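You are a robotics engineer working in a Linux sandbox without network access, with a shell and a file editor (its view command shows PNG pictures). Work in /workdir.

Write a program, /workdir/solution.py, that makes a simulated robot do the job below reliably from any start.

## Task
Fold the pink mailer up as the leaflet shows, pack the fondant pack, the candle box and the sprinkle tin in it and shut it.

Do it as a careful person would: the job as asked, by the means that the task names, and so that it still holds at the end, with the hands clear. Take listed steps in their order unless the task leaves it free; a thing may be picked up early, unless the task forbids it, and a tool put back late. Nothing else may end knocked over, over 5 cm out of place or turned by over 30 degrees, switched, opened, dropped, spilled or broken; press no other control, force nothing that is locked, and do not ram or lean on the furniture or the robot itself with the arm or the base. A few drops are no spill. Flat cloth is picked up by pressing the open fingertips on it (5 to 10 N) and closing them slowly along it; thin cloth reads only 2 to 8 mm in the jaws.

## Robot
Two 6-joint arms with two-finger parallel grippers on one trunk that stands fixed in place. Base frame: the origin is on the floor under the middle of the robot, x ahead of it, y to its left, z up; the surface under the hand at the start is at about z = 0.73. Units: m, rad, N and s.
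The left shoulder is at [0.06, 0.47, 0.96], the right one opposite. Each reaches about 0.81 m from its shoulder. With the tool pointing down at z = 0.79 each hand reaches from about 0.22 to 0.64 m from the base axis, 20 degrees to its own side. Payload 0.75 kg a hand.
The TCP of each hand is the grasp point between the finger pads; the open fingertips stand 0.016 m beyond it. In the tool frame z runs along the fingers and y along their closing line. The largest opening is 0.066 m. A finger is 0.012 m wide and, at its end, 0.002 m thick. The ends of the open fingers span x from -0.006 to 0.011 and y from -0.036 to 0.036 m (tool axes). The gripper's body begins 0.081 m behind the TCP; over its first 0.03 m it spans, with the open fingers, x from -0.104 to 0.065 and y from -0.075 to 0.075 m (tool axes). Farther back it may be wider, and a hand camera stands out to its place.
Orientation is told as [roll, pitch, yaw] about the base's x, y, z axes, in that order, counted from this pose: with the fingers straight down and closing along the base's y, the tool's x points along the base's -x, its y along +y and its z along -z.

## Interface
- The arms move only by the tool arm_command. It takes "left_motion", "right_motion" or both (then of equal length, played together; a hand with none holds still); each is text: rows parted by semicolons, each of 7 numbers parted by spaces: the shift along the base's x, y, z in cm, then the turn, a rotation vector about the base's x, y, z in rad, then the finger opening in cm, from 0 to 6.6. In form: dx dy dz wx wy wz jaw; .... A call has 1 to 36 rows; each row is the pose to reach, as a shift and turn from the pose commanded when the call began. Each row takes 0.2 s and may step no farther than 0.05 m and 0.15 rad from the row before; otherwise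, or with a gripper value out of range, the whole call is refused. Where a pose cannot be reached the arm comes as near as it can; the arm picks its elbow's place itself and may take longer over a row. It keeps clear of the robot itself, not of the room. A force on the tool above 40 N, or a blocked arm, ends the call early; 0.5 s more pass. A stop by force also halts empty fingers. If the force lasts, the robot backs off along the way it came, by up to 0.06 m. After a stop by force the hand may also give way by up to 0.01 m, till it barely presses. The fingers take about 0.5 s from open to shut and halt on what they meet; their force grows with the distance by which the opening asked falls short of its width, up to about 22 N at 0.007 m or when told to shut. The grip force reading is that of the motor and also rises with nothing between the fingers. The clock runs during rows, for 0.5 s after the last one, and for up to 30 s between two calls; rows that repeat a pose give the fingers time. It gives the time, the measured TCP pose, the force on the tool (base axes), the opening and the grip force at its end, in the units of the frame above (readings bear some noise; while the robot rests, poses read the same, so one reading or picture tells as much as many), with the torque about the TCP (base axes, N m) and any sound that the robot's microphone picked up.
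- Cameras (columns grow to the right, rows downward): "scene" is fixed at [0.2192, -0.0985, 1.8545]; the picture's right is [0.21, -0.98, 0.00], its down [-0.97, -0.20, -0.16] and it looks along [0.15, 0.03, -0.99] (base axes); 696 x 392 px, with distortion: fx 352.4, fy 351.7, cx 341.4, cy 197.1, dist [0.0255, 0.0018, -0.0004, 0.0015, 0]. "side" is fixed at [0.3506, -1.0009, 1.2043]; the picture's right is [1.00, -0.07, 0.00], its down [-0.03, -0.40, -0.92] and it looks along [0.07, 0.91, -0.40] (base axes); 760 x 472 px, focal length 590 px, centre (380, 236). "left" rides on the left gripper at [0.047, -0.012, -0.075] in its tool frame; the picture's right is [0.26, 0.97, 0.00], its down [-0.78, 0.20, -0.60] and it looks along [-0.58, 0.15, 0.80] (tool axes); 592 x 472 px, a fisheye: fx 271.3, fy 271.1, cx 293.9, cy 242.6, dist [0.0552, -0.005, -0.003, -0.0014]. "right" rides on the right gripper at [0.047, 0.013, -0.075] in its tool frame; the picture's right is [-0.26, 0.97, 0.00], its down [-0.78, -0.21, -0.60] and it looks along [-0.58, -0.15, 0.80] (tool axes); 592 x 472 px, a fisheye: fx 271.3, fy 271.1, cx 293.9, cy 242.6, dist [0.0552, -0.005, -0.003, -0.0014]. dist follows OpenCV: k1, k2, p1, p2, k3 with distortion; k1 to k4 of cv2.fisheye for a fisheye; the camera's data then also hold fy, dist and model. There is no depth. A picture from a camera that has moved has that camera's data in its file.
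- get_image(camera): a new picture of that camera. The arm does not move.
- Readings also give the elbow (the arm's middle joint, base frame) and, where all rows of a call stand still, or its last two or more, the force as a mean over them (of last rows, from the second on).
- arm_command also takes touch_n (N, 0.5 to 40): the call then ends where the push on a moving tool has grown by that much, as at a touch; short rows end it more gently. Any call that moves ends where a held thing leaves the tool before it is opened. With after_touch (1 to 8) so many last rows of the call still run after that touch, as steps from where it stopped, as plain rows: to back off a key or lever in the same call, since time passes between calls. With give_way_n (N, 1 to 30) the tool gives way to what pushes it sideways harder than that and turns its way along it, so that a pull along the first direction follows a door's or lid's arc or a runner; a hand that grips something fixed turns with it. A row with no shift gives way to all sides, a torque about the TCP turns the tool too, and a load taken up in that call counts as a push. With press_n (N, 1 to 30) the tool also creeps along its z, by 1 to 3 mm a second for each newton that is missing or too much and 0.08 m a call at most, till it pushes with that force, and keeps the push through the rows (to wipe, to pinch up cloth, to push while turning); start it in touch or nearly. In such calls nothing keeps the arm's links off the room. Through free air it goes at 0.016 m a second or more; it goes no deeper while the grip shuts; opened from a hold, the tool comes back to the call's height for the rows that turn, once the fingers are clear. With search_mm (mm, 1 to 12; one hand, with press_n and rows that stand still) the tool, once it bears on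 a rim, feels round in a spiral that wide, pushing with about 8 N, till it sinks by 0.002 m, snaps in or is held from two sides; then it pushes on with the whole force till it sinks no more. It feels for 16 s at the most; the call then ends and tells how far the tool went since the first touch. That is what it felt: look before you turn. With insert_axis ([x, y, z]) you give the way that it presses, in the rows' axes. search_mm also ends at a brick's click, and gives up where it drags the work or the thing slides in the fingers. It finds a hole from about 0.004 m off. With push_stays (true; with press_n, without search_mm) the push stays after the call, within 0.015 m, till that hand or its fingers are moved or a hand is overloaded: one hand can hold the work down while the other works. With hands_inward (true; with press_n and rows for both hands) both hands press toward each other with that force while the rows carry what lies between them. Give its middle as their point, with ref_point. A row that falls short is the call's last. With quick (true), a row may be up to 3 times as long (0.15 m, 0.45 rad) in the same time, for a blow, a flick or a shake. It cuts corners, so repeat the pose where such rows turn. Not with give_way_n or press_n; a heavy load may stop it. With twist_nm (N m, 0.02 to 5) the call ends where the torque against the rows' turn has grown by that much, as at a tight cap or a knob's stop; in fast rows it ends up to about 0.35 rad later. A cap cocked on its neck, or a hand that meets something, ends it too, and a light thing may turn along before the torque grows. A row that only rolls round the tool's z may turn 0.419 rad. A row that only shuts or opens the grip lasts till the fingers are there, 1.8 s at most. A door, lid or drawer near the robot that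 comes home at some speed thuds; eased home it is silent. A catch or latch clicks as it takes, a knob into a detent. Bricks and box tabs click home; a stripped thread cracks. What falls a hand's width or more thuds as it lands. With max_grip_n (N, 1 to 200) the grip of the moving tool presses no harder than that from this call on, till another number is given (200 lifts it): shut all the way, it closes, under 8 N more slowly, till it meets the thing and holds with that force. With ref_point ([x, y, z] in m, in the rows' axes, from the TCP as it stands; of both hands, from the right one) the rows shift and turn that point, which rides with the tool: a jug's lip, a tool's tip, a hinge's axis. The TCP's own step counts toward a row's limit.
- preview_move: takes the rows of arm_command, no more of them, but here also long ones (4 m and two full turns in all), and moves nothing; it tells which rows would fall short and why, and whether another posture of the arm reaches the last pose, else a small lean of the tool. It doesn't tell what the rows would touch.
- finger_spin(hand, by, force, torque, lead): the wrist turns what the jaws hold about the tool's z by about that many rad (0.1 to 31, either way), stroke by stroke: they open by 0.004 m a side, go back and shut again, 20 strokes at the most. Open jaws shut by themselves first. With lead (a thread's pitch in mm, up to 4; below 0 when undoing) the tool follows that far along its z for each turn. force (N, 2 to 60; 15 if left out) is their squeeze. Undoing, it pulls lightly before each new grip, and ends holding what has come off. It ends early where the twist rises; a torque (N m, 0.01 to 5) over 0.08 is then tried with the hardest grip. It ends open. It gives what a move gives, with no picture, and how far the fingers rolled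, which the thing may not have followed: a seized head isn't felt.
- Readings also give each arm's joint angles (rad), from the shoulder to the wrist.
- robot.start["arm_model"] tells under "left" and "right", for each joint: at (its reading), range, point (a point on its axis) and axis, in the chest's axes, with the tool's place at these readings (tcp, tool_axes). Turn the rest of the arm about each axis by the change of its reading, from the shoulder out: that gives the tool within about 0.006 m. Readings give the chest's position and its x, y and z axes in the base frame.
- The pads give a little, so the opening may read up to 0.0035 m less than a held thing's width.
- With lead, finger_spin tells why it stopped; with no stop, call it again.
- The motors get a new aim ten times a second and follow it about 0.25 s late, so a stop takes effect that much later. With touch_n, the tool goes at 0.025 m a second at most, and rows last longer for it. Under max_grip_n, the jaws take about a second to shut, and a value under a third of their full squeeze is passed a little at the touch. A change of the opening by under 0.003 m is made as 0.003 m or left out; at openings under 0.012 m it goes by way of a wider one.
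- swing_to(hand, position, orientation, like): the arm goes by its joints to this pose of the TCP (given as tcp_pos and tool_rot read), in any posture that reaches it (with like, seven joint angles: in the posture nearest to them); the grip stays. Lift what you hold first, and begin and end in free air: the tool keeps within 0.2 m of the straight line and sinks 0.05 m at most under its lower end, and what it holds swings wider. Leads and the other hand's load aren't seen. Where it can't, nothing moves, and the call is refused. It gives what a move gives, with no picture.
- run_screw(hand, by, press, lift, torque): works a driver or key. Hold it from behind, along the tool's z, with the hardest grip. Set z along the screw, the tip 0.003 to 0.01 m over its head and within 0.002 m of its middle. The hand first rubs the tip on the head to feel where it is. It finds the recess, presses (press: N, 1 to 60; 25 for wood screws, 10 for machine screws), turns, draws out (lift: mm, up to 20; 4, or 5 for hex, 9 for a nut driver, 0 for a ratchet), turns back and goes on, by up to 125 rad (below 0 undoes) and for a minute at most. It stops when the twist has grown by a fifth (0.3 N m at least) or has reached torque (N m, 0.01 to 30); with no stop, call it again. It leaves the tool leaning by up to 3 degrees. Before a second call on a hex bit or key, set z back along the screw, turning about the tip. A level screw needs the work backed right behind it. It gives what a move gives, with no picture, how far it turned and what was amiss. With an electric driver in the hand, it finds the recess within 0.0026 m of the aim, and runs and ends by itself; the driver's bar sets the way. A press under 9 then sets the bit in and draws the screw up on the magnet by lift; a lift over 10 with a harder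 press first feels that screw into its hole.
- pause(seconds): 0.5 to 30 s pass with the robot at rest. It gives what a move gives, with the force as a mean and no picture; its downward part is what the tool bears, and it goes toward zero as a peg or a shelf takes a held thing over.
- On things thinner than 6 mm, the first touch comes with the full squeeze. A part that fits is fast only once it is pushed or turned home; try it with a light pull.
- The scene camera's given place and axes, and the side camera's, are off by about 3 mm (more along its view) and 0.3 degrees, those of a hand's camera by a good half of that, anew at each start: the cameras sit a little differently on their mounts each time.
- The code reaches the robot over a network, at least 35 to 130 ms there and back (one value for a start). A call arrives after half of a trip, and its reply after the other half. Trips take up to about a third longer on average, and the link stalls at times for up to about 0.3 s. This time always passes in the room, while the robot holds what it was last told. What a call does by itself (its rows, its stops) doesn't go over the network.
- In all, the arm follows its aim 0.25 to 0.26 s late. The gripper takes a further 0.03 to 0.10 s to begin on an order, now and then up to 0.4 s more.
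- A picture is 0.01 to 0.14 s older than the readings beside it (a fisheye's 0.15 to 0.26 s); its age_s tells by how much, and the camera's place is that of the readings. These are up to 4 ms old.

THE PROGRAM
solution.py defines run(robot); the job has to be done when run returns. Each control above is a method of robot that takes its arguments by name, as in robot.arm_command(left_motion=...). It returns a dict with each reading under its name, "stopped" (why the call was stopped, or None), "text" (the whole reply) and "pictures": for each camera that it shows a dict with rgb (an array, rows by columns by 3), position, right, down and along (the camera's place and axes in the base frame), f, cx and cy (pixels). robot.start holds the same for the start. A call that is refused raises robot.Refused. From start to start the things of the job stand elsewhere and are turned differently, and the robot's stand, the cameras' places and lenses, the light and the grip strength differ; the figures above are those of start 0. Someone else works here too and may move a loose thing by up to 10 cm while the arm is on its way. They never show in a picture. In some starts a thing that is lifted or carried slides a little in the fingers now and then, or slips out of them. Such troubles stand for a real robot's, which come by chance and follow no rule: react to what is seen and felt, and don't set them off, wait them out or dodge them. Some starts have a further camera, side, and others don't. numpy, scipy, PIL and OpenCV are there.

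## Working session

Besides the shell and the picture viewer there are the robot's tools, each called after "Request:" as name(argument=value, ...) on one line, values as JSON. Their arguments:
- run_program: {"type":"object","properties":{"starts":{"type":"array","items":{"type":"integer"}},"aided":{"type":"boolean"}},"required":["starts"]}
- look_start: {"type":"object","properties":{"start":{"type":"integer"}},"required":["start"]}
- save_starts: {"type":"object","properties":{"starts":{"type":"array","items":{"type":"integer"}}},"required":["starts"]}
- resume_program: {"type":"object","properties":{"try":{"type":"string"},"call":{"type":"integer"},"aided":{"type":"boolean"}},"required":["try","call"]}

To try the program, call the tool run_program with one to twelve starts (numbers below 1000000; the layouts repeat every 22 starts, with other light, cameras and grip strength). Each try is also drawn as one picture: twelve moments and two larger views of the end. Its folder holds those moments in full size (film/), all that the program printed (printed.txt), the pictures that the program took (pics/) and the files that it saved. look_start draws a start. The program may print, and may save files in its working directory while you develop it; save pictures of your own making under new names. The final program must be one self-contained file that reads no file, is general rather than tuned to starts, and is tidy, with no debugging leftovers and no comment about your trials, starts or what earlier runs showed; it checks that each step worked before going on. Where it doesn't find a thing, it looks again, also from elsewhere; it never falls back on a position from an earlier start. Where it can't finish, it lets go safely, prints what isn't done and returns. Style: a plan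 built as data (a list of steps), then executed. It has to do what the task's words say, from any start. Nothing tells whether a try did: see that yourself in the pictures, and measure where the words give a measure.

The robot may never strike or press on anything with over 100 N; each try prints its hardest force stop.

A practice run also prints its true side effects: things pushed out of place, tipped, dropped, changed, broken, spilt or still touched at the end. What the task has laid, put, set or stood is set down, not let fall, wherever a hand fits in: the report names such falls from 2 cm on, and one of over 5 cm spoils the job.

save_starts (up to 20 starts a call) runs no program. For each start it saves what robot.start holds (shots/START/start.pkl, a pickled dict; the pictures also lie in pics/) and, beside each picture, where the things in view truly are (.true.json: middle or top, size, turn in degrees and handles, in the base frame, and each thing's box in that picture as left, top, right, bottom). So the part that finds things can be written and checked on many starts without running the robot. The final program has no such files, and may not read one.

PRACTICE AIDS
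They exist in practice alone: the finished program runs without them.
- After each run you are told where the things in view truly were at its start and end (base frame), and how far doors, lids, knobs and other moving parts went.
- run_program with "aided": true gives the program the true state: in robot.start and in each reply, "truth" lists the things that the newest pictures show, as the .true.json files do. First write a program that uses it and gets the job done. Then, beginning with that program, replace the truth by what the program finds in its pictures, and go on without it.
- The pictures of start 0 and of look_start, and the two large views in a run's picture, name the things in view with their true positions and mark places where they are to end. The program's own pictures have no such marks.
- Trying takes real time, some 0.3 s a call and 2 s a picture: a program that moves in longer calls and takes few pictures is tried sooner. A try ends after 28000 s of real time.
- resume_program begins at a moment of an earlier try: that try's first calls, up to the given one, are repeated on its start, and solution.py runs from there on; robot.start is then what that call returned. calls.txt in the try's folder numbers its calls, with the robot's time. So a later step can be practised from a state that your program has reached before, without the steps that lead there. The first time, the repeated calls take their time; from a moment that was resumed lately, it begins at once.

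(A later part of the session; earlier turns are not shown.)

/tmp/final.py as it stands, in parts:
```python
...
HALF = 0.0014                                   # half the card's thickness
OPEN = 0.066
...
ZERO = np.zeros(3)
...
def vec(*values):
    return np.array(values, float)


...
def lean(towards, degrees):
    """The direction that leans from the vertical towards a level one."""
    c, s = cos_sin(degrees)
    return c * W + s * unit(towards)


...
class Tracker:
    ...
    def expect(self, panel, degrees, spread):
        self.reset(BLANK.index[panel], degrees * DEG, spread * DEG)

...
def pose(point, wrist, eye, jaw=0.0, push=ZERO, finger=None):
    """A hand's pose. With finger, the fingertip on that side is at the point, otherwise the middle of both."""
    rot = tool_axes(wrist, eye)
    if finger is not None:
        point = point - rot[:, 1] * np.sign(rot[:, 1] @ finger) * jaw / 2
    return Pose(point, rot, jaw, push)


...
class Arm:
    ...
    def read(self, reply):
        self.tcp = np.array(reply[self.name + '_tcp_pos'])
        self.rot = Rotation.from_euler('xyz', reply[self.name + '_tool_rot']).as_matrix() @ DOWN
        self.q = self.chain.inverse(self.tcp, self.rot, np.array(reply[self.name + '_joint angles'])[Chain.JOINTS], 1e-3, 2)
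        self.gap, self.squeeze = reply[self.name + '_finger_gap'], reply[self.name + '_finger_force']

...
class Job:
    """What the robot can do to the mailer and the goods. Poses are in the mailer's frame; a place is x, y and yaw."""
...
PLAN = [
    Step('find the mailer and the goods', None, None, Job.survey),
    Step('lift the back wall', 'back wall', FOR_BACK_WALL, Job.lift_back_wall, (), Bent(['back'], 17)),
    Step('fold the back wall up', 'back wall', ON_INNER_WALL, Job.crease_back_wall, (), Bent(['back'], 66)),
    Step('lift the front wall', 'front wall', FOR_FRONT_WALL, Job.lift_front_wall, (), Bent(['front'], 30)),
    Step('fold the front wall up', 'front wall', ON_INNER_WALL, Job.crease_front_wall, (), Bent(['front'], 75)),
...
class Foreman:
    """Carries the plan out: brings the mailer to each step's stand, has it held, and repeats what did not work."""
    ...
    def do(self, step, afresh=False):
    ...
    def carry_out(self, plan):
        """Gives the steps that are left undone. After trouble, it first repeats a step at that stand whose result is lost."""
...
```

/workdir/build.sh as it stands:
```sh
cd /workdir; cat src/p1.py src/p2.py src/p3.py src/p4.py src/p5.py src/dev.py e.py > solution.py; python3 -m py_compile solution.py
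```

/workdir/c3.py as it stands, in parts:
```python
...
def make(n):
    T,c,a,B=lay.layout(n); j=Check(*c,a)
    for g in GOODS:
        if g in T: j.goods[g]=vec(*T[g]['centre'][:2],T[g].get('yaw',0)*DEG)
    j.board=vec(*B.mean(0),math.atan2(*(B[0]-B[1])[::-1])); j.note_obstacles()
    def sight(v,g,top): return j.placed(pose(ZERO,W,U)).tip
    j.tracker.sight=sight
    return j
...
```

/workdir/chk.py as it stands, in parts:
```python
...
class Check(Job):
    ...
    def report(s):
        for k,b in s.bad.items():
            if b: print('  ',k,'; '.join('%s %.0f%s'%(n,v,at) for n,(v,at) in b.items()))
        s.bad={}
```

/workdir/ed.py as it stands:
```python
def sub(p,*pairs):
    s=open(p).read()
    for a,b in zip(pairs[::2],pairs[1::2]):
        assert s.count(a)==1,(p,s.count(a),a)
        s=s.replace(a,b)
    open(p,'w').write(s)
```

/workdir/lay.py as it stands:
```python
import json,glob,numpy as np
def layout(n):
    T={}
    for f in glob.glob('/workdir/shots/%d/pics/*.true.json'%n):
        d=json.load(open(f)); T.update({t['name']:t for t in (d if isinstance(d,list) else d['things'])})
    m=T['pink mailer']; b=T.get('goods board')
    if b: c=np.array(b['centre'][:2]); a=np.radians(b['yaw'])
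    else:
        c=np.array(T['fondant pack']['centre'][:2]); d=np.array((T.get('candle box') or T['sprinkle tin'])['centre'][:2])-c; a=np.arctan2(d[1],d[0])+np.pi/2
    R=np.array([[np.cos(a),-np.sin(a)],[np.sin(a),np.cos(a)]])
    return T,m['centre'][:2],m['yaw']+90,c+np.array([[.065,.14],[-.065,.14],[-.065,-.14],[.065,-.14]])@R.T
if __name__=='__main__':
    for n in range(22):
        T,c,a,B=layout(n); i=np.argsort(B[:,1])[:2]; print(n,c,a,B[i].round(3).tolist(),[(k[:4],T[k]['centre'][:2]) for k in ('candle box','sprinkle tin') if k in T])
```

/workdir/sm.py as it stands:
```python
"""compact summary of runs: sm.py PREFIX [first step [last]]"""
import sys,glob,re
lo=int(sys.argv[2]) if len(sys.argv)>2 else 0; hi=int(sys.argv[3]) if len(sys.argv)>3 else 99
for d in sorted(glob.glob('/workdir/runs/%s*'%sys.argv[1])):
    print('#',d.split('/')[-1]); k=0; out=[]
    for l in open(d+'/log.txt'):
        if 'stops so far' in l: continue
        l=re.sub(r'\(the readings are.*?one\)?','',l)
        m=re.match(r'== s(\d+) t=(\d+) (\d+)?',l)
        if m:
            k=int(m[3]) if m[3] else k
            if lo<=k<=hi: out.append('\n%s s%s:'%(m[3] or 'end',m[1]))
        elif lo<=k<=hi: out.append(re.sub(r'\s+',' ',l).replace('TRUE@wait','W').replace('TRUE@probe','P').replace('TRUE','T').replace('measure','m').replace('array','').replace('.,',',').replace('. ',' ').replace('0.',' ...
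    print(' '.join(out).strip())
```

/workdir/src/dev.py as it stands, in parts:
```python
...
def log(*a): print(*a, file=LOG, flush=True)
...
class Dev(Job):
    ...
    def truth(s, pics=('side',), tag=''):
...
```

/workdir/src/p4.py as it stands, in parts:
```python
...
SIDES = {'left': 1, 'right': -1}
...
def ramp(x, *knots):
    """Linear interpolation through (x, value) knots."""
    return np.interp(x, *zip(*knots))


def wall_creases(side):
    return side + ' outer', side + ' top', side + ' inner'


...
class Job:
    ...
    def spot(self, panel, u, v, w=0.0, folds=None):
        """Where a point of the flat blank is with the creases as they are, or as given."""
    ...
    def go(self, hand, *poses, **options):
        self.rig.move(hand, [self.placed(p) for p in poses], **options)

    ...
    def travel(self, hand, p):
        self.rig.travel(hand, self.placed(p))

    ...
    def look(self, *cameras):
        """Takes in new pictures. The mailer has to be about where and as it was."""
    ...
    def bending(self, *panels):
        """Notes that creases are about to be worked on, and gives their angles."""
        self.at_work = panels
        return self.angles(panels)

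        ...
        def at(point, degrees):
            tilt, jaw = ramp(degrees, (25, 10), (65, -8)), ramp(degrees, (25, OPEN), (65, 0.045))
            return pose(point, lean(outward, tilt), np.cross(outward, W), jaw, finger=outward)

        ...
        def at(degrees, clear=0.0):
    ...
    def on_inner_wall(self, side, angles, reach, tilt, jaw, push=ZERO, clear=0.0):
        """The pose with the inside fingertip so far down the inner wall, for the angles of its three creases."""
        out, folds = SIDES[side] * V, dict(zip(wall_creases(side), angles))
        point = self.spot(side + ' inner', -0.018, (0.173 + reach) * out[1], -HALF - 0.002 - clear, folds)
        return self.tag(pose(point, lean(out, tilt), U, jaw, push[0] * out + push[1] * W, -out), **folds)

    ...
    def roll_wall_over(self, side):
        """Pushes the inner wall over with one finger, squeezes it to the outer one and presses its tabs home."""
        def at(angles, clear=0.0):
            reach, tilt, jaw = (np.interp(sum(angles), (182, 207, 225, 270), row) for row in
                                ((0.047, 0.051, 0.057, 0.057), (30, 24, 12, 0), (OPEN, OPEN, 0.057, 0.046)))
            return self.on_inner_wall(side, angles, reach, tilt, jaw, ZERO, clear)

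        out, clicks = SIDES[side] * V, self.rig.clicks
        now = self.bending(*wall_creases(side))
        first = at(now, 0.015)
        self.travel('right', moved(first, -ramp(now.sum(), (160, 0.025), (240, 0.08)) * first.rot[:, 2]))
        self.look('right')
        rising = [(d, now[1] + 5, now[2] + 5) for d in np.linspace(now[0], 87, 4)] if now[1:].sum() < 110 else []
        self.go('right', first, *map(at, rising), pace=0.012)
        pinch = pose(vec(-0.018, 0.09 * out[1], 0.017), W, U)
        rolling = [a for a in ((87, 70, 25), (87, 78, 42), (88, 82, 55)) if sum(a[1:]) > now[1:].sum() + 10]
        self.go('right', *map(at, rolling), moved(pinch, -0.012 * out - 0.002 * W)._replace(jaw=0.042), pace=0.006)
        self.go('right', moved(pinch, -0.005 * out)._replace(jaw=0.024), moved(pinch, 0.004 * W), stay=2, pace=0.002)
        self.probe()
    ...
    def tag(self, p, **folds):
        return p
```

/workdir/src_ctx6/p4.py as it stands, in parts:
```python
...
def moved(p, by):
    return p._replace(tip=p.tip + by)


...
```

```bash
cd /workdir; export OMP_NUM_THREADS=1; cat > t10.py <<'E'
import sys,glob,re
from tr import *
steps=list(map(int,sys.argv[2:]))
for d in sorted(glob.glob('/workdir/runs/%s*'%sys.argv[1])):
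    L=open(d+'/log.txt').read(); o=[]
    for step in steps:
      for m in re.finditer(r'== s\d+ t=\d+ %d .*?(?===)'%step,L,re.S):
        t=[]
        for l in m[0].split('\n')[1:]:
            if l.strip().startswith('TRUE'): t.append({'@w':'W','@p':'P'}.get(l.strip()[4:6],'T')+' '.join(re.findall(r' ([rl][oti]=-?\d+)',l)))
            elif 'click' in l: t.append('c'*l.split('heard')[-1].count('click'))
            elif 'FAILED' in l: t.append('FAIL')
        o.append('%d:'%step+','.join(x for x in t if len(x)>1 or x=='c'))
    print(d[-8:].ljust(9),' '.join(o)[:260])
E
python3 t10.py '05[89]' 7 8 10
```

```text
8_start0  7:Wrt=13 ri=42,Trt=-1 ri=20 8:Wro=79 rt=9 ri=37,Tro=42 rt=1 ri=22 10:Pro=90 rt=69 ri=111,cc,Prt=80 ri=100
8_start1  7:Wrt=13 ri=39,Trt=-1 ri=18 8:Wro=80 rt=8 ri=32,Tro=43 rt=1 ri=20 10:Pro=90 rt=69 ri=111,Prt=79 ri=101,cc
_start10  7:Wrt=12 ri=42,Trt=-1 ri=20 8:Wro=82 rt=8 ri=34,Tro=42 rt=1 ri=21 10:Pro=90 rt=69 ri=111,Prt=80 ri=101,cc
_start12  7:Wro=6 rt=14 ri=36,Tro=-0 rt=1 ri=18 8:Wro=83 rt=8 ri=30,Tro=44 rt=1 ri=19 10:Pro=90 rt=70 ri=110,cc,Prt=80 ri=100
_start13  7:Wrt=13 ri=39,Trt=-1 ri=18 8:Wro=80 rt=9 ri=33,Tro=43 rt=1 ri=20 10:Pro=90 rt=69 ri=111,cc,Prt=81 ri=100
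_start16  7:Wrt=13 ri=42,Trt=-1 ri=20 8:Wro=80 rt=9 ri=36,Tro=43 rt=1 ri=22 10:Pro=90 rt=69 ri=111,c 10:cc,Prt=81 ri=100
_start19  7:FAIL 7:FAIL 7:FAIL 7:Wro=15 rt=16 ri=22,Tro=2 rt=5 ri=9 8:Wro=88 rt=11 ri=16,Tro=44 rt=6 ri=10 10:Pro=90 rt=70 ri=110,cc,Prt=80 ri=99
_start20  7:Wrt=13 ri=43,Trt=-1 ri=20 8:Wro=80 rt=9 ri=36,Tro=40 rt=1 ri=22 10:Pro=90 rt=69 ri=111,cc,Prt=81 ri=100
_start21  7:Wrt=13 ri=41,Trt=-1 ri=19 8:Wro=80 rt=9 ri=35,Tro=43 rt=1 ri=21 10:Pro=90 rt=70 ri=110,cc,Prt=80 ri=99
8_start6  7:Wrt=13 ri=42,Trt=-1 ri=20 8:Wro=80 rt=9 ri=35,Tro=43 rt=1 ri=22 10:Pro=90 rt=70 ri=110,cc,Prt=81 ri=100
8_start7  7:Wrt=12 ri=41,Trt=-1 ri=19 8:Wro=79 rt=9 ri=37,Tro=42 rt=1 ri=23 10:Pro=90 rt=70 ri=110,cc,Prt=82 ri=98
8_start8  7:Wro=10 rt=14 ri=34,Tro=-0 rt=2 ri=16 8:Wro=82 rt=10 ri=28,Tro=44 rt=3 ri=17 10:Pro=90 rt=70 ri=110,Prt=79 ri=102,cc
start112  7:Wro=8 rt=12 ri=38,Tro=-0 rt=1 ri=18 8:Wro=82 rt=9 ri=32,Tro=44 rt=2 ri=19 10:Pro=90 rt=70 ri=110,cc,Prt=81 ri=100
start113  7:Wrt=13 ri=43,Trt=-1 ri=20 8:Wro=79 rt=9 ri=37,Tro=42 rt=1 ri=22 10:Pro=90 rt=69 ri=111,cc,Prt=80 ri=100
start114  7:Wro=9 rt=12 ri=36,Tro=-0 rt=1 ri=16 8:Wro=82 rt=9 ri=30,Tro=44 rt=2 ri=18 10:Pro=90 rt=69 ri=111,cc,Prt=81 ri=98
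start115  7:Wrt=13 ri=45,Trt=-1 ri=22 8:Wro=78 rt=9 ri=40,Tro=42 rt=1 ri=24 10:Pro=90 rt=68 ri=112,Pro=54 rt=42 ri=76,Wri=64,FAIL 10:FAIL,Tro=77 rt=30 ri=84 10:FAIL,Tro=91 rt=4 ri=113 10:FAIL 10:FAIL 10:FAIL
start119  7:Wrt=12 ri=42,Trt=-1 ri=20 8:Wro=80 rt=9 ri=36,Tro=43 rt=1 ri=22 10:Pro=90 rt=71 ri=109,cc,Prt=81 ri=99
start121  7:Wrt=12 ri=42,Trt=-1 ri=19 8:Wro=80 rt=9 ri=35,Tro=43 rt=1 ri=21 10:Pro=90 rt=69 ri=111,Prt=76 ri=104,cc,Prt=80 ri=99
start124  7:Wrt=13 ri=42,Trt=-1 ri=19 8:Wro=80 rt=9 ri=36,Tro=43 rt=1 ri=21 10:Pro=90 rt=70 ri=110,cc,Prt=81 ri=100
start125  7:Wro=14 rt=17 ri=22,Tro=-0 rt=5 ri=8 8:Wro=85 rt=13 ri=16,Tro=45 rt=7 ri=10 10:Pro=90 rt=71 ri=109,cc,Prt=81 ri=99
start126  7:Wrt=13 ri=44,Trt=-1 ri=21 8:Wro=78 rt=9 ri=37,Tro=42 rt=1 ri=23 10:Pro=90 rt=70 ri=110,cc,Prt=80 ri=100
start127  7:Wro=13 rt=16 ri=24,Tro=-0 rt=4 ri=10 8:Wro=85 rt=11 ri=17,Tro=46 rt=6 ri=11 10:Pro=90 rt=70 ri=110,cc,Prt=80 ri=100
start128  7:Wrt=13 ri=40,Trt=1 ri=20 8:Wro=82 rt=8 ri=33,Tro=44 rt=1 ri=21 10:Pro=90 rt=69 ri=111,cc,Prt=81 ri=100
start129  7:Wrt=13 ri=41,Trt=0 ri=20 8:Wro=78 rt=10 ri=38,Tro=42 rt=1 ri=22 10:Pro=90 rt=70 ri=110,cc,Prt=81 ri=100
```

```bash
cd /workdir; export OMP_NUM_THREADS=1; python3 t10.py '05[89]' 13 14 16; python3 sm.py 058_start19 7 7; python3 tr.py 059_start115 10 right 286 320
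```

```text
8_start0  13:Wlo=13 lt=15 li=27,Tlt=3 li=11 14:Wlo=86 lt=10 li=20,Tlt=4 li=12 16:Plo=90 lt=70 li=110,cc,Plt=81 li=100
8_start1  13:Wlo=12 lt=15 li=24,Tlt=3 li=9 14:Wlo=86 lt=11 li=17,Tlt=5 li=11 16:Plo=90 lt=71 li=109,cc,Plt=81 li=99
_start10  13:Wlt=12 li=44,Tlt=-1 li=21 14:Wlo=78 lt=10 li=39,Tlt=1 li=22 16:Plo=90 lt=69 li=111,cc,Plt=81 li=100
_start12  13:Wlo=7 lt=12 li=37,Tlt=1 li=17 14:Wlo=82 lt=9 li=31,Tlt=2 li=18 16:Plo=90 lt=70 li=110,cc,Plt=81 li=99
_start13  13:Wlo=11 lt=15 li=29,Tlt=3 li=12 14:Wlo=85 lt=10 li=21,Tlt=4 li=13 16:Plo=90 lt=70 li=110,cc,Plt=80 li=99
_start16  13:Wlo=8 lt=13 li=36,Tlt=2 li=16 14:Wlo=82 lt=10 li=29,Tlt=2 li=17 16:Plo=90 lt=71 li=109,cc,Plt=80 li=99
_start19  13:Wlo=10 lt=18 li=28,Tlt=6 li=12 14:Wlo=86 lt=13 li=21,Tlt=7 li=13 16:Plo=90 lt=70 li=110,Plt=76 li=104,cc,Plt=82 li=97
_start20  13:Wlo=14 lt=16 li=24,Tlt=4 li=10 14:Wlo=85 lt=10 li=17,Tlt=5 li=11 16:Plo=90 lt=70 li=110,cc,Plt=80 li=100
_start21  13:Wlt=12 li=40,Tlt=-1 li=19 14:Wlo=81 lt=9 li=34,Tlt=1 li=21 16:Plo=90 lt=71 li=110,cc,Plt=81 li=100
8_start6  13:Wlo=9 lt=15 li=32,Tlt=4 li=15 14:Wlo=84 lt=11 li=25,Tlt=4 li=16 16:Plo=90 lt=69 li=111,Plt=73 li=107,cc,Plt=80 li=99
8_start7  13:Wlo=7 lt=13 li=36,Tlt=1 li=17 14:Wlo=83 lt=10 li=30,Tlt=2 li=18 16:Plo=90 lt=69 li=111,cc,Plt=81 li=100
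8_start8  13:Wlo=10 lt=14 li=32,Tlt=2 li=14 14:Wlo=85 lt=9 li=24,Tlt=3 li=15 16:Plo=90 lt=69 li=111,Plt=73 li=107,cc,Plt=81 li=98
start112  13:Wlt=15 li=40,Tlt=4 li=20 14:Wlo=81 lt=12 li=35,Tlt=4 li=20 16:Plo=90 lt=70 li=110,cc,Plt=81 li=99
start113  13:Wlo=11 lt=15 li=28,Tlt=3 li=12 14:Wlo=85 lt=10 li=21,Tlt=4 li=13 16:Plo=90 lt=70 li=110,Plt=75 li=105,cc,Plt=81 li=98
start114  13:Wlo=7 lt=13 li=35,Tlt=2 li=16 14:Wlo=84 lt=10 li=29,Tlt=3 li=17 16:Plo=90 lt=70 li=110,cc,Plt=83 li=96
start115  
start119  13:Wlt=12 li=41,Tlt=-1 li=19 14:Wlo=80 lt=9 li=36,Tlt=1 li=21 16:Plo=90 lt=69 li=111,Plt=73 li=107,cc,Plt=80 li=99
start121  13:Wlo=5 lt=15 li=38,Tlt=4 li=19 14:Wlt=12 li=33,Tlt=5 li=20 16:Plo=90 lt=70 li=110,cc,Plt=83 li=97
start124  13:Wlo=9 lt=14 li=32,Tlt=2 li=14 14:Wlo=86 lt=10 li=25,Tlt=3 li=15 16:Plo=90 lt=70 li=110,cc,Plt=81 li=99
start125  13:Wlo=16 lt=16 li=22,Tlt=5 li=8 14:Wlo=87 lt=13 li=16,Tlt=6 li=10 16:Plo=90 lt=71 li=109,cc,Plt=81 li=100
start126  13:Wlo=12 lt=15 li=28,Tlt=3 li=12 14:Wlo=84 lt=11 li=22,Tlt=4 li=13 16:Plo=90 lt=71 li=110,cc,Plt=81 li=99
start127  13:Wlt=12 li=44,Tlt=-1 li=21 14:Wlt=10 li=40,Tlt=1 li=23 16:Plo=90 lt=70 li=110,cc,Plt=81 li=99
start128  13:Wlt=13 li=42,Tlt=-1 li=20 14:Wlo=80 lt=9 li=37,Tlt=1 li=22 16:Plo=90 lt=69 li=111,cc,Plt=81 li=100
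start129  13:Wlt=15 li=40,Tlt=4 li=20 14:Wlt=14 li=39,Tlt=4 li=21 16:Plo=90 lt=70 li=110,cc,Plt=84 li=95
# 058_start19
7 s209: carry [ 400 -270 35.]; T (.388 -.277 35) front=84 back=60; TEXT 227 left hand out of reach, approached as far as the arm can: row 8 (row 8: the arm would meet the robot's body; short by .013 m and .017 rad); FAILED@227 the left arm stopped short (out of reach) ['hold_flap:1066', 'press_on:1058']; 
7 s242: FAILED@246 the left arm stopped short (out of reach) ['hold_flap:1066', 'press_on:1058']; T (.387 -.271 34); 
7 s261: FAILED@265 the left arm stopped short (out of reach) ['hold_flap:1066', 'press_on:1058']; T (.386 -.265 33); 
7 s280: carry [ 400 -270 35.]; T (.397 -.271 34); W (.399 -.272 35 tilt 1) ro=15 rt=16 ri=22; m@314 ri 13/9; T (.398 -.273 35) ro=2 rt=5 ri=9;
# 059_start115
  287 [ -18. -183.  120.] err [-0.1 -0.4  2.5] push [0. 0. 0.] F [ 8. -7. -4.] gap 66
  289 [-21. -79.  82.] err [-3.  -2.   0.8] push [0. 0. 0.] F [ 8. -6. -4.] gap 66
  290 [-20. -78.  15.] err [-2.2 -0.4 -0.4] push [0. 0. 0.] F [ 1. -0.  4.] gap 42
  291 [-21. -92.  19.] err [-3.2 -1.9 -2.6] push [0. 0. 0.] F [  1.  -1. -11.] gap 8
  293 [-19. -93.  15.] err [-0.8 -3.   1.7] push [  0.   0. -16.] F [-2. -0. 28.] gap 8
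  296 [-18. -93.  14.] err [ 0.4 -3.   0.4] push [0. 0. 0.] F [-6.  2.  3.] gap 30
  297 [-19. -92.  95.] err [-0.6 -0.9  0.2] push [0. 0. 0.] F [-0.  1. -5.] gap 30
  298 [-22. -92.  82.] err [-3.3 -0.6 -1.7] push [0. 0. 0.] F [0. 1. 4.] gap 4
  299 [-18. -94.  85.] err [ 1.1 -2.   0.6] push [0. 0. 0.] F [-4.  1.  1.] gap 4
  300 [-19. -93.  84.] err [-0.  -1.5 -0.3] push [0. 0. 0.] F [ 9. -4. -3.] gap 4
  301 [-19. -92.  84.] err [-0.7 -0.5 -0.3] push [0. 0. 0.] F [ 7. -3. -3.] gap 4
  302 [-20. -87.  77.] err [-1.2  4.1 -0.3] push [  0.   0. -22.] F [-1.  1. 35.] gap 5
  304 [-20. -88.  95.] err [-1.3  3.1 -0.2] push [0. 0. 0.] F [ 0.  1. -6.] gap 4
  305 [-46. -90. 125.] err [-2.2  1.9 -0.4] push [0. 0. 0.] F [ 9. -2. -3.] gap 4
  313 [ -19. -145.  106.] err [-0.5  0.6 -0.6] push [0. 0. 0.] F [-8.  6.  0.] gap 66
  315 [-19. -78.  53.] err [-0.8 -4.7  3.5] push [0. 0. 0.] F [ 6. -5. -1.] gap 66
  316 [-18. -80.  61.] err [ 0.3 -1.7 45.7] push [0. 0. 0.] F [-6.  2.  4.] gap 55
  319 [-19. -80.  60.] err [-1.1  0.1 -0.5] push [0. 0. 0.] F [-0. -0.  2.] gap 61
  320 [-20. -98. 153.] err [0.1 1.1 0.1] push [0. 0. 0.] F [-0.  1. -6.] gap 60
```

```bash
cd /workdir; export OMP_NUM_THREADS=1; cp -r src src_059
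python3 - <<'E'
from ed import sub
sub('src/p4.py','''        def at(angles, clear=0.0):
            reach, tilt, jaw = (np.interp(sum(angles), (182, 207, 225, 270), row) for row in
                                ((0.047, 0.051, 0.057, 0.057), (30, 24, 12, 0), (OPEN, OPEN, 0.057, 0.046)))
            return self.on_inner_wall(side, angles, reach, tilt, jaw, ZERO, clear)

        out, clicks = SIDES[side] * V, self.rig.clicks
        now = self.bending(*wall_creases(side))
        first = at(now, 0.015)
        self.travel('right', moved(first, -ramp(now.sum(), (160, 0.025), (240, 0.08)) * first.rot[:, 2]))
        self.look('right')
        rising = [(d, now[1] + 5, now[2] + 5) for d in np.linspace(now[0], 87, 4)] if now[1:].sum() < 110 else []
        self.go('right', first, *map(at, rising), pace=0.012)
        pinch = pose(vec(-0.018, 0.09 * out[1], 0.017), W, U)
        rolling = [a for a in ((87, 70, 25), (87, 78, 42), (88, 82, 55)) if sum(a[1:]) > now[1:].sum() + 10]
        self.go('right', *map(at, rolling), moved(pinch, -0.012 * out - 0.002 * W)._replace(jaw=0.042), pace=0.006)
''','''        def inside(angles, reach=0.047, tilt=30, jaw=OPEN, clear=0.0):
            return self.on_inner_wall(side, angles, reach, tilt, jaw, ZERO, clear)

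        def outside(degrees, depth, tilt=30, jaw=OPEN, clear=0.0):
            point = self.spot(side + ' outer', -0.018, (0.1663 - depth) * out[1], -HALF - 0.002 - clear, {side + ' outer': degrees})
            return self.tag(pose(point, lean(out, tilt), U, jaw, finger=out), **{side + ' outer': degrees})

        out, clicks = SIDES[side] * V, self.rig.clicks
        now, pinch = self.bending(*wall_creases(side)), pose(vec(-0.018, 0.09 * out[1], 0.017), W, U)
        if now[1:].sum() < 88:
            first = inside(now, clear=0.015)
            rising = [inside((d, now[1] + 5, now[2] + 5)) for d in np.linspace(now[0], 87, 4)]
            rolling = [inside((87, 70, 25)), inside((87, 78, 42), 0.051, 24), inside((88, 82, 55), 0.057, 12, 0.057),
                       moved(pinch, -0.012 * out - 0.002 * W)._replace(jaw=0.042)]
        else:                                   # an inner wall that was bent before is too limp to raise the outer one by
            first = outside(now[0], 0.008, 36, clear=0.015)
            rising = [outside(d, depth, 34) for d, depth in zip(np.linspace(now[0], 88, 4), np.linspace(0.008, 0.02, 4))]
            rolling = [outside(89, 0.018, 25, 0.04), outside(89, 0.02, 10, 0.03), outside(89, 0.04, 0, 0.027)]
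        self.travel('right', moved(first, -0.03 * first.rot[:, 2]))
        self.look('right')
        self.go('right', first, *rising, pace=0.012)
        self.go('right', *rolling, pace=0.006)
''')
E
cat > e.py <<'E'
STATE = '059_start115/s312.pkl'
def script(j):
    j.boss.most = 1; j.split = 1; j.rig.verbose = True
    log('undone', [s.name for s in j.boss.carry_out(PLAN[10:11])]); j.truth(('side', 'scene'))
E
bash build.sh; sed -n 305,315p runs/059_start115/calls.txt; ls runs/059_start115/*.pkl | head -30; cat c3.py; sed -n 1,80p chk.py
```

```text
305 622.7 s arm_command
306 625.3 s pause
307 625.4 s get_image
308 625.5 s get_image
309 625.6 s get_image
310 625.8 s get_image
311 632.1 s get_image
312 632.2 s get_image
313 635.0 s arm_command
314 635.1 s get_image
315 638.1 s arm_command
runs/059_start115/s0.pkl
runs/059_start115/s13.pkl
runs/059_start115/s130.pkl
runs/059_start115/s148.pkl
runs/059_start115/s165.pkl
runs/059_start115/s193.pkl
runs/059_start115/s205.pkl
runs/059_start115/s243.pkl
runs/059_start115/s255.pkl
runs/059_start115/s286.pkl
runs/059_start115/s312.pkl
runs/059_start115/s337.pkl
runs/059_start115/s371.pkl
runs/059_start115/s405.pkl
runs/059_start115/s439.pkl
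runs/059_start115/s473.pkl
runs/059_start115/s74.pkl
runs/059_start115/s91.pkl
runs/059_start115/trace.pkl
runs/059_start115/views.pkl
"""whole plan on a layout, ideal execution"""
from chk import *
import lay,time,os
def make(n):
    T,c,a,B=lay.layout(n); j=Check(*c,a)
    for g in GOODS:
        if g in T: j.goods[g]=vec(*T[g]['centre'][:2],T[g].get('yaw',0)*DEG)
    j.board=vec(*B.mean(0),math.atan2(*(B[0]-B[1])[::-1])); j.note_obstacles()
    def sight(v,g,top): return j.placed(pose(ZERO,W,U)).tip
    j.tracker.sight=sight
    return j
if __name__=='__main__':
  for n in map(int,sys.argv[2:]):
    j=make(n); j.quick=sys.argv[1]=='q'; f=Foreman(j); print('#',n,j.place*(1,1,1/DEG),list(k[:4] for k in j.goods)); st=None
    for step in PLAN[1:int(os.environ.get('N',99))]:
        if step.arguments and step.work is Job.pack and step.arguments[0] not in j.goods: continue
        try: f.do(step)
        except Failed as e: print('  FAILED',step.name,e)
        if str(f.stand)!=st: st=str(f.stand); print(' >',f.stand[0],(f.stand[1]*(1000,1000,1/DEG)).round(),'gap %.0f'%(1000*f.gap_to_board(j.place)))
        j.report()
"""design checker: ideal execution with clearance checks.  from chk import *; j=Check(cx,cy,a); j.step(); j.report()"""
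import pickle,types,sys,os
from scipy.spatial import cKDTree
for f in ('p1','p2','p3','p4','p5'): exec(compile(open('/workdir/src/%s.py'%f).read(),f,'exec'))
np.set_printoptions(precision=2,suppress=True,linewidth=200)
def _box(x,y,z,d=0.008):
    g=[np.linspace(a,b,max(2,int(abs(b-a)/d)+1)) for a,b in (x,y,z)]; P=np.stack(np.meshgrid(*g,indexing='ij'),-1); m=np.ones(P.shape[:3],bool); m[1:-1,1:-1,1:-1]=0; return P[m]
PARTS={'rail':_box((-.03,.03),(-.075,.075),(-.111,-.081)),'d405':_box((-.104,-.03),(-.025,.025),(-.13,-.081)),'eye':_box((.03,.065),(-.03,.03),(-.10,-.062)),'wrist':_box((-.03,.03),(-.04,.04),(-.22,-.111))}
def cloud(gap):
    P=[];L=[]
    for s in (1,-1):
        for d in np.arange(0,0.098,0.004):
            e=min(d,.06); t=.002+e*.38
            q=[(x,s*(gap/2+y),.016-d) for x in np.linspace(-.001-min(d*.14+max(0,d-.04)*.5,.025),.0085+e*.31,3+int(d/.008)) for y in (0,t)]; P+=q; L+=['tip' if d<.025 else 'finger']*len(q)
    for k,v in PARTS.items(): P+=list(v); L+=[k]*len(v)
    return np.array(P),np.array(L)
CL={}
TAGS={}
class Stub:
    def __init__(s): s.start=pickle.load(open('/workdir/shots/0/start.pkl','rb'))
class CRig(Rig):
    def call(s,*a,**k): return {'text':'','stopped':None}
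    def where(s,h): return s.goal(h)
    def view(s,c): return None
    def travel(s,h,goal):
        arm=s.arms[h]; q=arm.chain.posture(goal.tip-goal.rot@TIP,goal.rot); f=sys._getframe()
        while f.f_code.co_name in ('travel','park'): f=f.f_back
        if q is not None and os.environ.get('T'):
            r=Room(s,h,max(arm.jaw,goal.jaw)); c=r.clearances(arm.aim)*1000,r.clearances(q)*1000; N=BLANK.names+['plate','table','far','sl','sr']+['good']*len(s.obstacles)+['mate']
            if min(map(min,c))<16: print('      travel %s:%d %s from %.0f %s to %.0f %s'%(f.f_code.co_name,f.f_lineno,h[0],c[0].min(),N[c[0].argmin()],c[1].min(),N[c[1].argmin()]))
        Rig.travel(s,h,goal)
    def anchor(s,*a): pass
    def swing(s,h,o,like): s.arms[h].q=s.arms[h].aim
    def move(s,hand,goals,pace=0.04,stay=0,free=False,**o):
        arm=s.arms[hand]; last=s.goal(hand); f=sys._getframe()
        while f.f_code.co_name in ('move','go','travel','shift','<lambda>','let_go','park'): f=f.f_back
        key='%s:%d %s'%(f.f_code.co_name,f.f_lineno,hand[0]); x=s.tracker.x; self_x=x.copy()
        for g in goals:
            sh,an=apart(last,g); n=math.ceil(max(sh/.015,an/.2,.5)); x0=x.copy(); tag=TAGS.get(id(g.tip),(None,{}))[1]
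            for k,p in enumerate(between(last,g,n)):
                for nm,d in tag.items(): i=BLANK.index[nm]; x[i]=x0[i]+(d*DEG-x0[i])*(k+1)/n
                q0=arm.aim; arm.next_order(p); arm.q=arm.aim; arm.gap=arm.jaw; s.job.examine(key,hand,p,tag,abs(arm.aim-q0).max())
            last=g
        return ''
class Check(Job):
    def __init__(s,cx,cy,a,**ang):
        Job.__init__(s,Stub()); s.rig.__class__=CRig; s.rig.job=s; s.quick=False; s.tracker.x[[0,1,3]]=cx,cy,a*DEG; s.bad={}; s.set(**ang)
        for h,arm in s.rig.arms.items(): p=PARKED[h]; arm.q=arm.aim=arm.chain.posture(p.tip-p.rot@TIP,p.rot)
    def set(s,**ang):
        for k,d in ang.items(): s.tracker.expect(k.replace('_',' '),d,1)
    def tag(s,p,**folds): p=p._replace(tip=p.tip.copy()); TAGS[id(p.tip)]=(p,{k.replace('_',' '):v for k,v in folds.items()}); return p
    def placed(s,p,place=None):
        q=Job.placed(s,p,place)
        if id(p.tip) in TAGS: TAGS[id(q.tip)]=(q,TAGS[id(p.tip)][1])
        return q
    def look(s,*c): return Fit(50,0)
    def find_mailer(s,*a): pass
    def find_goods(s,*n): s.note_obstacles()
    def sight(s,view,name): return s.goods[name]
    def has_load(s): return True
    def shows_in_box(s,name,camera):
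        if camera!='scene': v,rest=s.free_spot(GOODS[name]); s.packed[name]=v-.023,v+.023,rest+.017; s.note_obstacles()
        return name in s.packed
    def carry(s,place):
        s.quick,q=True,s.quick; Job.carry(s,place); s.quick=q
    def measure(s,panels,*state):
        for p,d in zip(panels,state): s.tracker.expect(p,d,1)
        if os.environ.get('S'): s.surround()
        return vec(*state)
    def wait(s,t): s.rig.clicks+=2
    def pts(s,h):
        arm=s.rig.arms[h]; k=round(arm.jaw*200)
        if k not in CL: CL[k]=cloud(k/200)
        p,R,J,_=arm.chain.joints(arm.aim); return CL[k][0]@R.T+p,CL[k][1],np.linspace(J[2],J[4],14),J
    def examine(s,key,h,p,tag,dq):
        b=s.bad.setdefault(key,{}); at=(' @%d'%list(tag.values())[0]) if tag else ''
        def note(k,v):
            if v<b.get(k,(9e9,))[0]: b[k]=(v,at)
        arm=s.rig.arms[h]; q=arm.aim; P,L,F,J=s.pts(h); r=np.linalg.norm(J[4]-J[1]); e=np.linalg.norm(s.rig.goal(h).tip-p.tip)
        if r>.595 or e>1e-3: note('REACH',-(r+e)*1000)
```

```bash
cd /workdir; export OMP_NUM_THREADS=1; cat > c10.py <<'E'
from c3 import *
j=make(5); j.quick=True; f=Foreman(j)
for k,step in enumerate(PLAN[1:17],1):
    if step.work is Job.roll_wall_over:
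        side=step.arguments[0]
        for st in ((50,40,64),(90,70,108),(47,48,21)):
            for p,d in zip(wall_creases(side),st): j.tracker.expect(p,d,1)
            j.bad={}; j.quick=False; f.do(step); print(side,st); j.report(); j.quick=True
    else: f.do(step)
E
python3 c10.py 2>&1 | cut -c1-220
```

```text
right (50, 40, 64)
   roll_wall_over:587 r right outer/finger 0 @89; right top/finger 1 @89; right inner/finger -1 @89
   roll_wall_over:588 r right outer/finger 1; right top/finger 0; right inner/finger -0; right front ear/tip -1; right outer/tip -1
   press:82 r right front ear/tip -1; right back ear/finger 4; right outer/tip -1; right top/finger 0; right inner/finger -0; right top/tip -1; right inner/tip 0
   roll_wall_over:593 r right front ear/tip -1; right back ear/finger 4; right outer/tip -1; right top/finger 0; right inner/finger -0
   roll_wall_over:596 r right inner/finger -1
   roll_wall_over:597 r right inner/finger -1; right inner/tip -1
   roll_wall_over:599 r right top/tip 3; right inner/tip 2
   roll_wall_over:603 r right outer/tip 2; right top/tip -1; right inner/tip 0
right (90, 70, 108)
   roll_wall_over:586 r right front ear/tip 5 @90
   roll_wall_over:587 r right front ear/tip 5 @89; right outer/finger 0 @89; right top/finger 2 @89
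   roll_wall_over:588 r right front ear/finger -1; right outer/finger 1; right top/finger -1; right outer/tip -1; right inner/tip -1
   press:82 r right front ear/finger -1; right back ear/finger 4; right outer/tip -1; right top/finger -1; right inner/tip -1; right top/tip -0
   roll_wall_over:593 r right front ear/finger -1; right back ear/finger 4; right outer/tip -1; right top/finger -1; right inner/tip -1
   roll_wall_over:599 r right top/tip 4
   roll_wall_over:603 r right outer/tip 2; right top/tip -0; right inner/tip 1
right (47, 48, 21)
   roll_wall_over:584 r right inner/tip 4
   roll_wall_over:587 r right outer/tip 6; right inner/tip -1; right outer/finger 1; right top/finger 2
   roll_wall_over:588 r right outer/finger 1; right top/finger -0; right inner/finger -0; right front ear/finger -1; right outer/tip -1
   press:82 r right front ear/finger -1; right back ear/finger 4; right outer/tip -1; right top/finger -0; right inner/finger -1; right top/tip 0; right inner/tip 2
   roll_wall_over:593 r right front ear/finger -1; right back ear/finger 4; right outer/tip -1; right top/finger -0; right inner/finger -1
   roll_wall_over:596 r right inner/finger -1
   roll_wall_over:597 r right inner/tip -1
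   roll_wall_over:603 r right outer/tip 2; right top/tip 0; right inner/tip 2
left (50, 40, 64)
   roll_wall_over:587 r left outer/finger 0 @89; left top/finger 1 @89; left inner/finger -1 @89; tuck/forearm 15 @89
   roll_wall_over:588 r tuck/forearm 9; left outer/finger 1; left top/finger 0; left inner/finger -0; left front ear/tip -1; left outer/tip -1
   press:82 r tuck/forearm 10; left front ear/tip -1; left back ear/finger 4; left outer/tip -1; left top/finger 0; left inner/finger -0; left top/tip -1; left inner/tip 0
   roll_wall_over:593 r tuck/forearm 10; left front ear/tip -1; left back ear/finger 4; left outer/tip -1; left top/finger 0; left inner/finger -0
   roll_wall_over:596 r tuck/forearm 10; left inner/finger -1
   roll_wall_over:597 r tuck/forearm 14; left inner/finger -1; left inner/tip -1
   roll_wall_over:599 r left top/tip 3; left inner/tip 2
   roll_wall_over:603 r left outer/tip 2; left top/tip -1; left inner/tip 0
left (90, 70, 108)
   roll_wall_over:586 r left front ear/tip 5 @90
   roll_wall_over:587 r left front ear/tip 6 @89; left outer/finger 0 @89; left top/finger 2 @89; tuck/forearm 15 @89; left front ear/finger 5 @89
   roll_wall_over:588 r tuck/forearm 9; left front ear/finger -1; left outer/finger 1; left top/finger -1; left outer/tip -1; left inner/tip -1
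   press:82 r tuck/forearm 10; left front ear/finger -1; left back ear/finger 4; left outer/tip -1; left top/finger -1; left inner/tip -1; left top/tip -0
   roll_wall_over:593 r tuck/forearm 10; left front ear/finger -1; left back ear/finger 4; left outer/tip -1; left top/finger -1; left inner/tip -1
   roll_wall_over:596 r tuck/forearm 10
   roll_wall_over:597 r tuck/forearm 14
   roll_wall_over:599 r left top/tip 4
   roll_wall_over:603 r left outer/tip 2; left top/tip -0; left inner/tip 1
left (47, 48, 21)
   roll_wall_over:587 r tuck/forearm 3; left outer/tip 6; left inner/tip -1; left outer/finger 1; left top/finger 2
   roll_wall_over:588 r tuck/forearm 9; left outer/finger 1; left top/finger -0; left inner/finger -0; left front ear/finger -1; left outer/tip -1
   press:82 r tuck/forearm 10; left front ear/finger -1; left back ear/finger 4; left outer/tip -1; left top/finger -0; left inner/finger -1; left top/tip 0; left inner/tip 2
   roll_wall_over:593 r tuck/forearm 10; left front ear/finger -1; left back ear/finger 4; left outer/tip -1; left top/finger -0; left inner/finger -1
   roll_wall_over:596 r tuck/forearm 10; left inner/finger -1
   roll_wall_over:597 r tuck/forearm 14; left inner/tip -1
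   roll_wall_over:603 r left outer/tip 2; left top/tip 0; left inner/tip 2
```

Request:
resume_program(try="059_start115", call=312, aided=true)

```text
start 115: the program ran to its end; ended at 742 s after 192 calls; force stops 0; side effects: kit box back is still touched; kit box lid is still touched; picture: runs/060_start115/film.png
truly, at the start (base frame, m): pink mailer middle [0.372, -0.188, 0.731], turned -105.0 degrees; fondant pack middle [0.503, 0.256, 0.746], turned -27.0 degrees; pink mailer inside top [0.376, -0.189, 0.733], turned -105.0 degrees; candle box middle [0.537, 0.339, 0.746], turned -18.0 degrees; sprinkle tin middle [0.469, 0.173, 0.746], turned -22.0 degrees; pink mailer left inner wall middle [0.425, 0.014, 0.731], turned to 0.0 degrees (shut 90.0, open 0.0); goods board middle [0.503, 0.256, 0.734], turned -22.0 degrees; pink mailer left front ear middle [0.31, -0.052, 0.731], turned to -0.0 degrees (shut 90.0, open 0.0); pink mailer left wall top middle [0.415, -0.024, 0.731], turned to 0.0 degrees (shut 90.0, open 0.0); pink mailer left outer wall middle [0.405, -0.063, 0.731], turned to -0.0 degrees (shut 90.0, open 0.0); pink mailer front wall middle [0.28, -0.164, 0.731], turned to 0.0 degrees (shut 90.0, open 0.0); pink mailer left back ear middle [0.493, -0.1, 0.731], turned to 0.0 degrees (shut 90.0, open 0.0); pink mailer back wall middle [0.465, -0.213, 0.731], turned to -0.0 degrees (shut 90.0, open 0.0); pink mailer right front ear middle [0.252, -0.277, 0.731], turned to -0.0 degrees (shut 90.0, open 0.0); pink mailer right outer wall middle [0.339, -0.314, 0.731], turned to -0.0 degrees (shut 90.0, open 0.0); pink mailer left lid wing middle [0.583, -0.13, 0.731], turned to 0.0 degrees (shut 90.0, open 0.0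)
truly, at the end (base frame, m): pink mailer middle [0.39, -0.274, 0.732], turned -56.0 degrees; fondant pack middle [0.503, 0.256, 0.746], turned -27.0 degrees; pink mailer inside top [0.393, -0.272, 0.733], turned -56.0 degrees; candle box middle [0.537, 0.339, 0.746], turned -18.0 degrees; sprinkle tin middle [0.469, 0.173, 0.746], turned -22.0 degrees; pink mailer left back ear middle [0.374, -0.145, 0.767], turned to -0.7 degrees (shut 90.0, open 0.0); pink mailer left lid wing middle [0.377, -0.152, 0.862], turned to 1.3 degrees (shut 90.0, open 0.0); pink mailer right inner wall middle [0.449, -0.362, 0.808], turned to 68.7 degrees (shut 90.0, open 0.0); pink mailer back wall middle [0.439, -0.241, 0.768], turned to 90.0 degrees (shut 90.0, open 0.0); pink mailer lid middle [0.438, -0.242, 0.862], turned to 0.7 degrees (shut 90.0, open 0.0); pink mailer right front ear middle [0.41, -0.368, 0.769], turned to 93.5 degrees (shut 90.0, open 0.0); pink mailer left outer wall middle [0.317, -0.167, 0.732], turned to 0.2 degrees (shut 90.0, open 0.0); pink mailer right wall top middle [0.468, -0.389, 0.792], turned to 38.8 degrees (shut 90.0, open 0.0); pink mailer right lid wing middle [0.5, -0.332, 0.862], turned to -0.1 degrees (shut 90.0, open 0.0); pink mailer right outer wall middle [0.455, -0.371, 0.76], turned to 51.3 degrees (shut 90.0, open 0.0); pink mailer left wall top middle [0.295, -0.134, 0.732], turned to 0.4 degrees (shut 90.0, open 0.0)
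truly, parts that move: pink mailer left inner wall turns from 90 (shut) to 0 (open) degrees: 0 at the start, 0 to 0.4 on the way, 0.1 at the end; pink mailer left front ear turns from 90 (shut) to 0 (open) degrees: -0 at the start, -14 to 0.6 on the way, -0.9 at the end; pink mailer left wall top turns from 90 (shut) to 0 (open) degrees: 0 at the start, -0.3 to 0.4 on the way, 0.4 at the end; pink mailer left outer wall turns from 90 (shut) to 0 (open) degrees: -0 at the start, -0.4 to 0.4 on the way, 0.2 at the end; pink mailer front wall turns from 90 (shut) to 0 (open) degrees: 0 at the start, 0 to 143.1 on the way, 84.5 at the end; pink mailer left back ear turns from 90 (shut) to 0 (open) degrees: 0 at the start, -3.9 to 6.9 on the way, -0.7 at the end; pink mailer back wall turns from 90 (shut) to 0 (open) degrees: -0 at the start, -0 to 137.3 on the way, 90 at the end; pink mailer right front ear turns from 90 (shut) to 0 (open) degrees: -0 at the start, -14 to 157.4 on the way, 93.5 at the end
roll the right wall over: the right wall sprang open again
```

```bash
cd /workdir; ls runs | tail -3; cat runs/060_start115/log.txt | cut -c1-170 | head -120
```

```text
059_start128
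059_start129
060_start115
== s312 t=0 10 roll the right wall over
   look r@314 90/3  rt 56/39 ri 48/64
    r [ -20. -124.   59.] err [-1.9 -1.4 -0.1] F [ 1. -2.  4.] gap 66.0 grip 0.5
   TRUE@part (0.390 -0.274 34) back=90 rbe=90 ro=52 rt=42 ri=70
    r [ -20. -112.   67.] err [-1.8 -2.1 -0.2] F [ 8. -6. -6.] gap 66.0 grip 0.0
    r [-20. -99.  73.] err [-1.6 -2.2  0.5] F [ 8. -7. -4.] gap 66.0 grip 0.7
   TRUE@part front=85 ro=61 ri=65
    r [-19. -86.  75.] err [-1.4 -2.7  0.1] F [ 7. -7. -4.] gap 66.0 grip 0.1
   TRUE@part ro=73 rt=39
    r [-20. -74.  73.] err [-1.7 -3.5  0.1] F [ 7. -6. -4.] gap 66.0 grip 0.1
   TRUE@part ro=84
    r [-20. -82.  66.] err [-1.7 -2.3  0.7] F [ 7. -6. -4.] gap 40.2 grip 0.5
    r [-19. -84.  59.] err [-1.2 -1.5  2.2] F [ 7. -4. -3.] gap 29.1 grip 0.5
   TRUE@part rt=50 ri=80
    r [-20. -84.  35.] err [-1.6 -0.1  0. ] F [-1. -1.  5.] gap 25.5 grip 1.0
   TRUE@part ro=89 rt=61 ri=98
    r [-21. -83.  16.] err [-3.2  1.9 -1. ] F [-2.  1.  4.] gap 25.5 grip 0.0
   TRUE@part ri=103
    r [-21. -91.  18.] err [-3.5 -0.5 -2.8] F [  2.  -1. -11.] gap 8.4 grip 19.6
   TRUE@part (0.389 -0.275 33 tilt 1) rt=67 ri=113
    r [-21. -91.  18.] err [-3.5 -0.5 -2.8] F [  2.  -1. -11.] gap 8.4 grip 19.6
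    r [-19. -92.  17.] err [-0.7 -1.7  0.2] F [-7.  1.  3.] gap 8.4 grip 19.4
   TRUE@part (0.390 -0.274 34)
    r [-18. -92.  12.] err [ 0.4 -1.9 -0.7] F [-3.  0. 22.] gap 8.4 grip 19.8
    r [-18. -92.  12.] err [ 0.4 -1.9 -0.7] F [-3.  0. 22.] gap 8.4 grip 19.8
    r [-17. -90.  98.] err [ 1.1 -0.2  2.6] F [ 3. -0. -4.] gap 4.8 grip 0.1
   TRUE@part ro=51 rt=39 ri=67
    r [-21. -90.  83.] err [-2.8  0.2 -1.2] F [1. 1. 3.] gap 4.8 grip 0.1
   TRUE@part ri=71
    r [-18. -90.  77.] err [-0.6  0.3 -0.5] F [-4.  2.  4.] gap 4.8 grip 0.0
   TRUE@part rt=43 ri=75
    r [-18. -89.  75.] err [-0.6  1.7 -1.6] F [-1.  2. 31.] gap 5.1 grip 1.0
    r [-18. -89.  75.] err [-0.6  1.7 -1.6] F [-1.  2. 31.] gap 5.1 grip 1.0
    r [-18. -89.  75.] err [-0.6  1.7 -1.9] F [-2.  1.  2.] gap 4.8 grip 0.2
    r [-17. -90.  96.] err [1.1 0.2 1.3] F [-1.  0. -5.] gap 4.8 grip 0.0
   TRUE@part rt=39 ri=67
    r [-16. -90.  97.] err [1.2 0.1 1.8] F [ 1.  0. -6.] gap 4.8 grip 0.0
    r [-42. -90. 127.] err [0.4 0.5 1.7] F [ 8. -1. -2.] gap 4.8 grip 0.0
   measure@407   ro 51/51 rt 47/39 ri 59/67
   FAILED@407 the right wall sprang open again ['roll_wall_over:1408']
   TRUE rfe=92
== s409 t=682 10 roll the right wall over
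   look r@411 92/1  rt 48/39 ri 58/67
    r [ -18. -124.   60.] err [-0.4 -2.  -0.3] F [ 1. -1.  4.] gap 65.7 grip 0.0
   TRUE@part ri=72
    r [ -18. -112.   68.] err [ 0.1 -2.7 -0.3] F [ 7. -6. -4.] gap 65.7 grip 0.1
    r [-17. -99.  73.] err [ 0.7 -2.5  0.2] F [ 7. -5. -3.] gap 65.7 grip 0.3
   TRUE@part ro=62 ri=67
    r [-18. -87.  76.] err [ 0.3 -3.9  2. ] F [ 8. -6. -5.] gap 66.0 grip 0.6
   TRUE@part ro=73
    r [-18. -76.  75.] err [-0.4 -5.2  1.6] F [ 8. -6. -4.] gap 66.0 grip 0.7
   TRUE@part ro=83
    r [-18. -82.  67.] err [ 0.2 -2.7  2.2] F [ 8. -5. -4.] gap 39.9 grip 0.0
    r [-17. -85.  59.] err [ 0.6 -2.4  2.3] F [ 7. -3. -3.] gap 28.5 grip 0.7
   TRUE@part ro=87 rt=49 ri=83
    r [-17. -84.  37.] err [ 1.  -0.4  2.2] F [ 1. -0.  4.] gap 25.8 grip 0.4
   TRUE@part rt=59 ri=99
    r [-18. -84.  18.] err [-0.   0.9  0.8] F [1. 1. 3.] gap 25.5 grip 0.1
   TRUE@part ri=104
    r [-21. -90.  18.] err [-3.1 -0.2 -2.8] F [-1.  0. -9.] gap 8.4 grip 18.8
   TRUE@part rt=65 ri=115
    r [-21. -90.  18.] err [-3.1 -0.2 -2.8] F [-1.  0. -9.] gap 8.4 grip 18.8
    r [-19. -91.  18.] err [-0.9 -1.   0.9] F [-5.  2.  4.] gap 8.4 grip 19.1
    r [-18. -91.  13.] err [-0.1 -1.  -0.2] F [-0. -0. 22.] gap 8.4 grip 18.8
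    r [-18. -91.  13.] err [-0.1 -1.  -0.2] F [-0. -0. 22.] gap 8.4 grip 18.8
    r [-17. -90.  98.] err [ 0.7 -0.5  2.9] F [-2.  0. -3.] gap 4.8 grip 0.0
   TRUE@part rfe=88 ro=51 rt=39 ri=69
    r [-18. -90.  84.] err [-0.2 -0.4  0.1] F [ 1. -1.  4.] gap 4.8 grip 0.0
    r [-18. -90.  78.] err [-0.2 -0.3  1.5] F [ 2. -1.  3.] gap 4.8 grip 0.0
   TRUE@part ri=74
    r [-19. -87.  76.] err [-0.9  2.2 -1.2] F [-4.  1. 30.] gap 5.1 grip 0.9
   TRUE@part rfe=94
    r [-19. -87.  76.] err [-0.9  2.2 -1.2] F [-4.  1. 30.] gap 5.1 grip 0.9
    r [-19. -87.  76.] err [-0.9  2.3 -1.4] F [0. 0. 2.] gap 4.8 grip 0.0
    r [-19. -88.  94.] err [-1.4  1.4 -1. ] F [ 0.  0. -4.] gap 4.8 grip 0.0
   TRUE@part ri=69
    r [-19. -88.  95.] err [-1.2  1.3  0. ] F [ 1. -1. -5.] gap 4.8 grip 0.1
    r [-43. -90. 125.] err [ 0.3 -0.5 -0. ] F [ 9. -1. -2.] gap 4.8 grip 0.0
   measure@502   ro 51/51 rt 58/39 ri 49/69
   FAILED@502 the right wall sprang open again ['roll_wall_over:1408']
STOP
```

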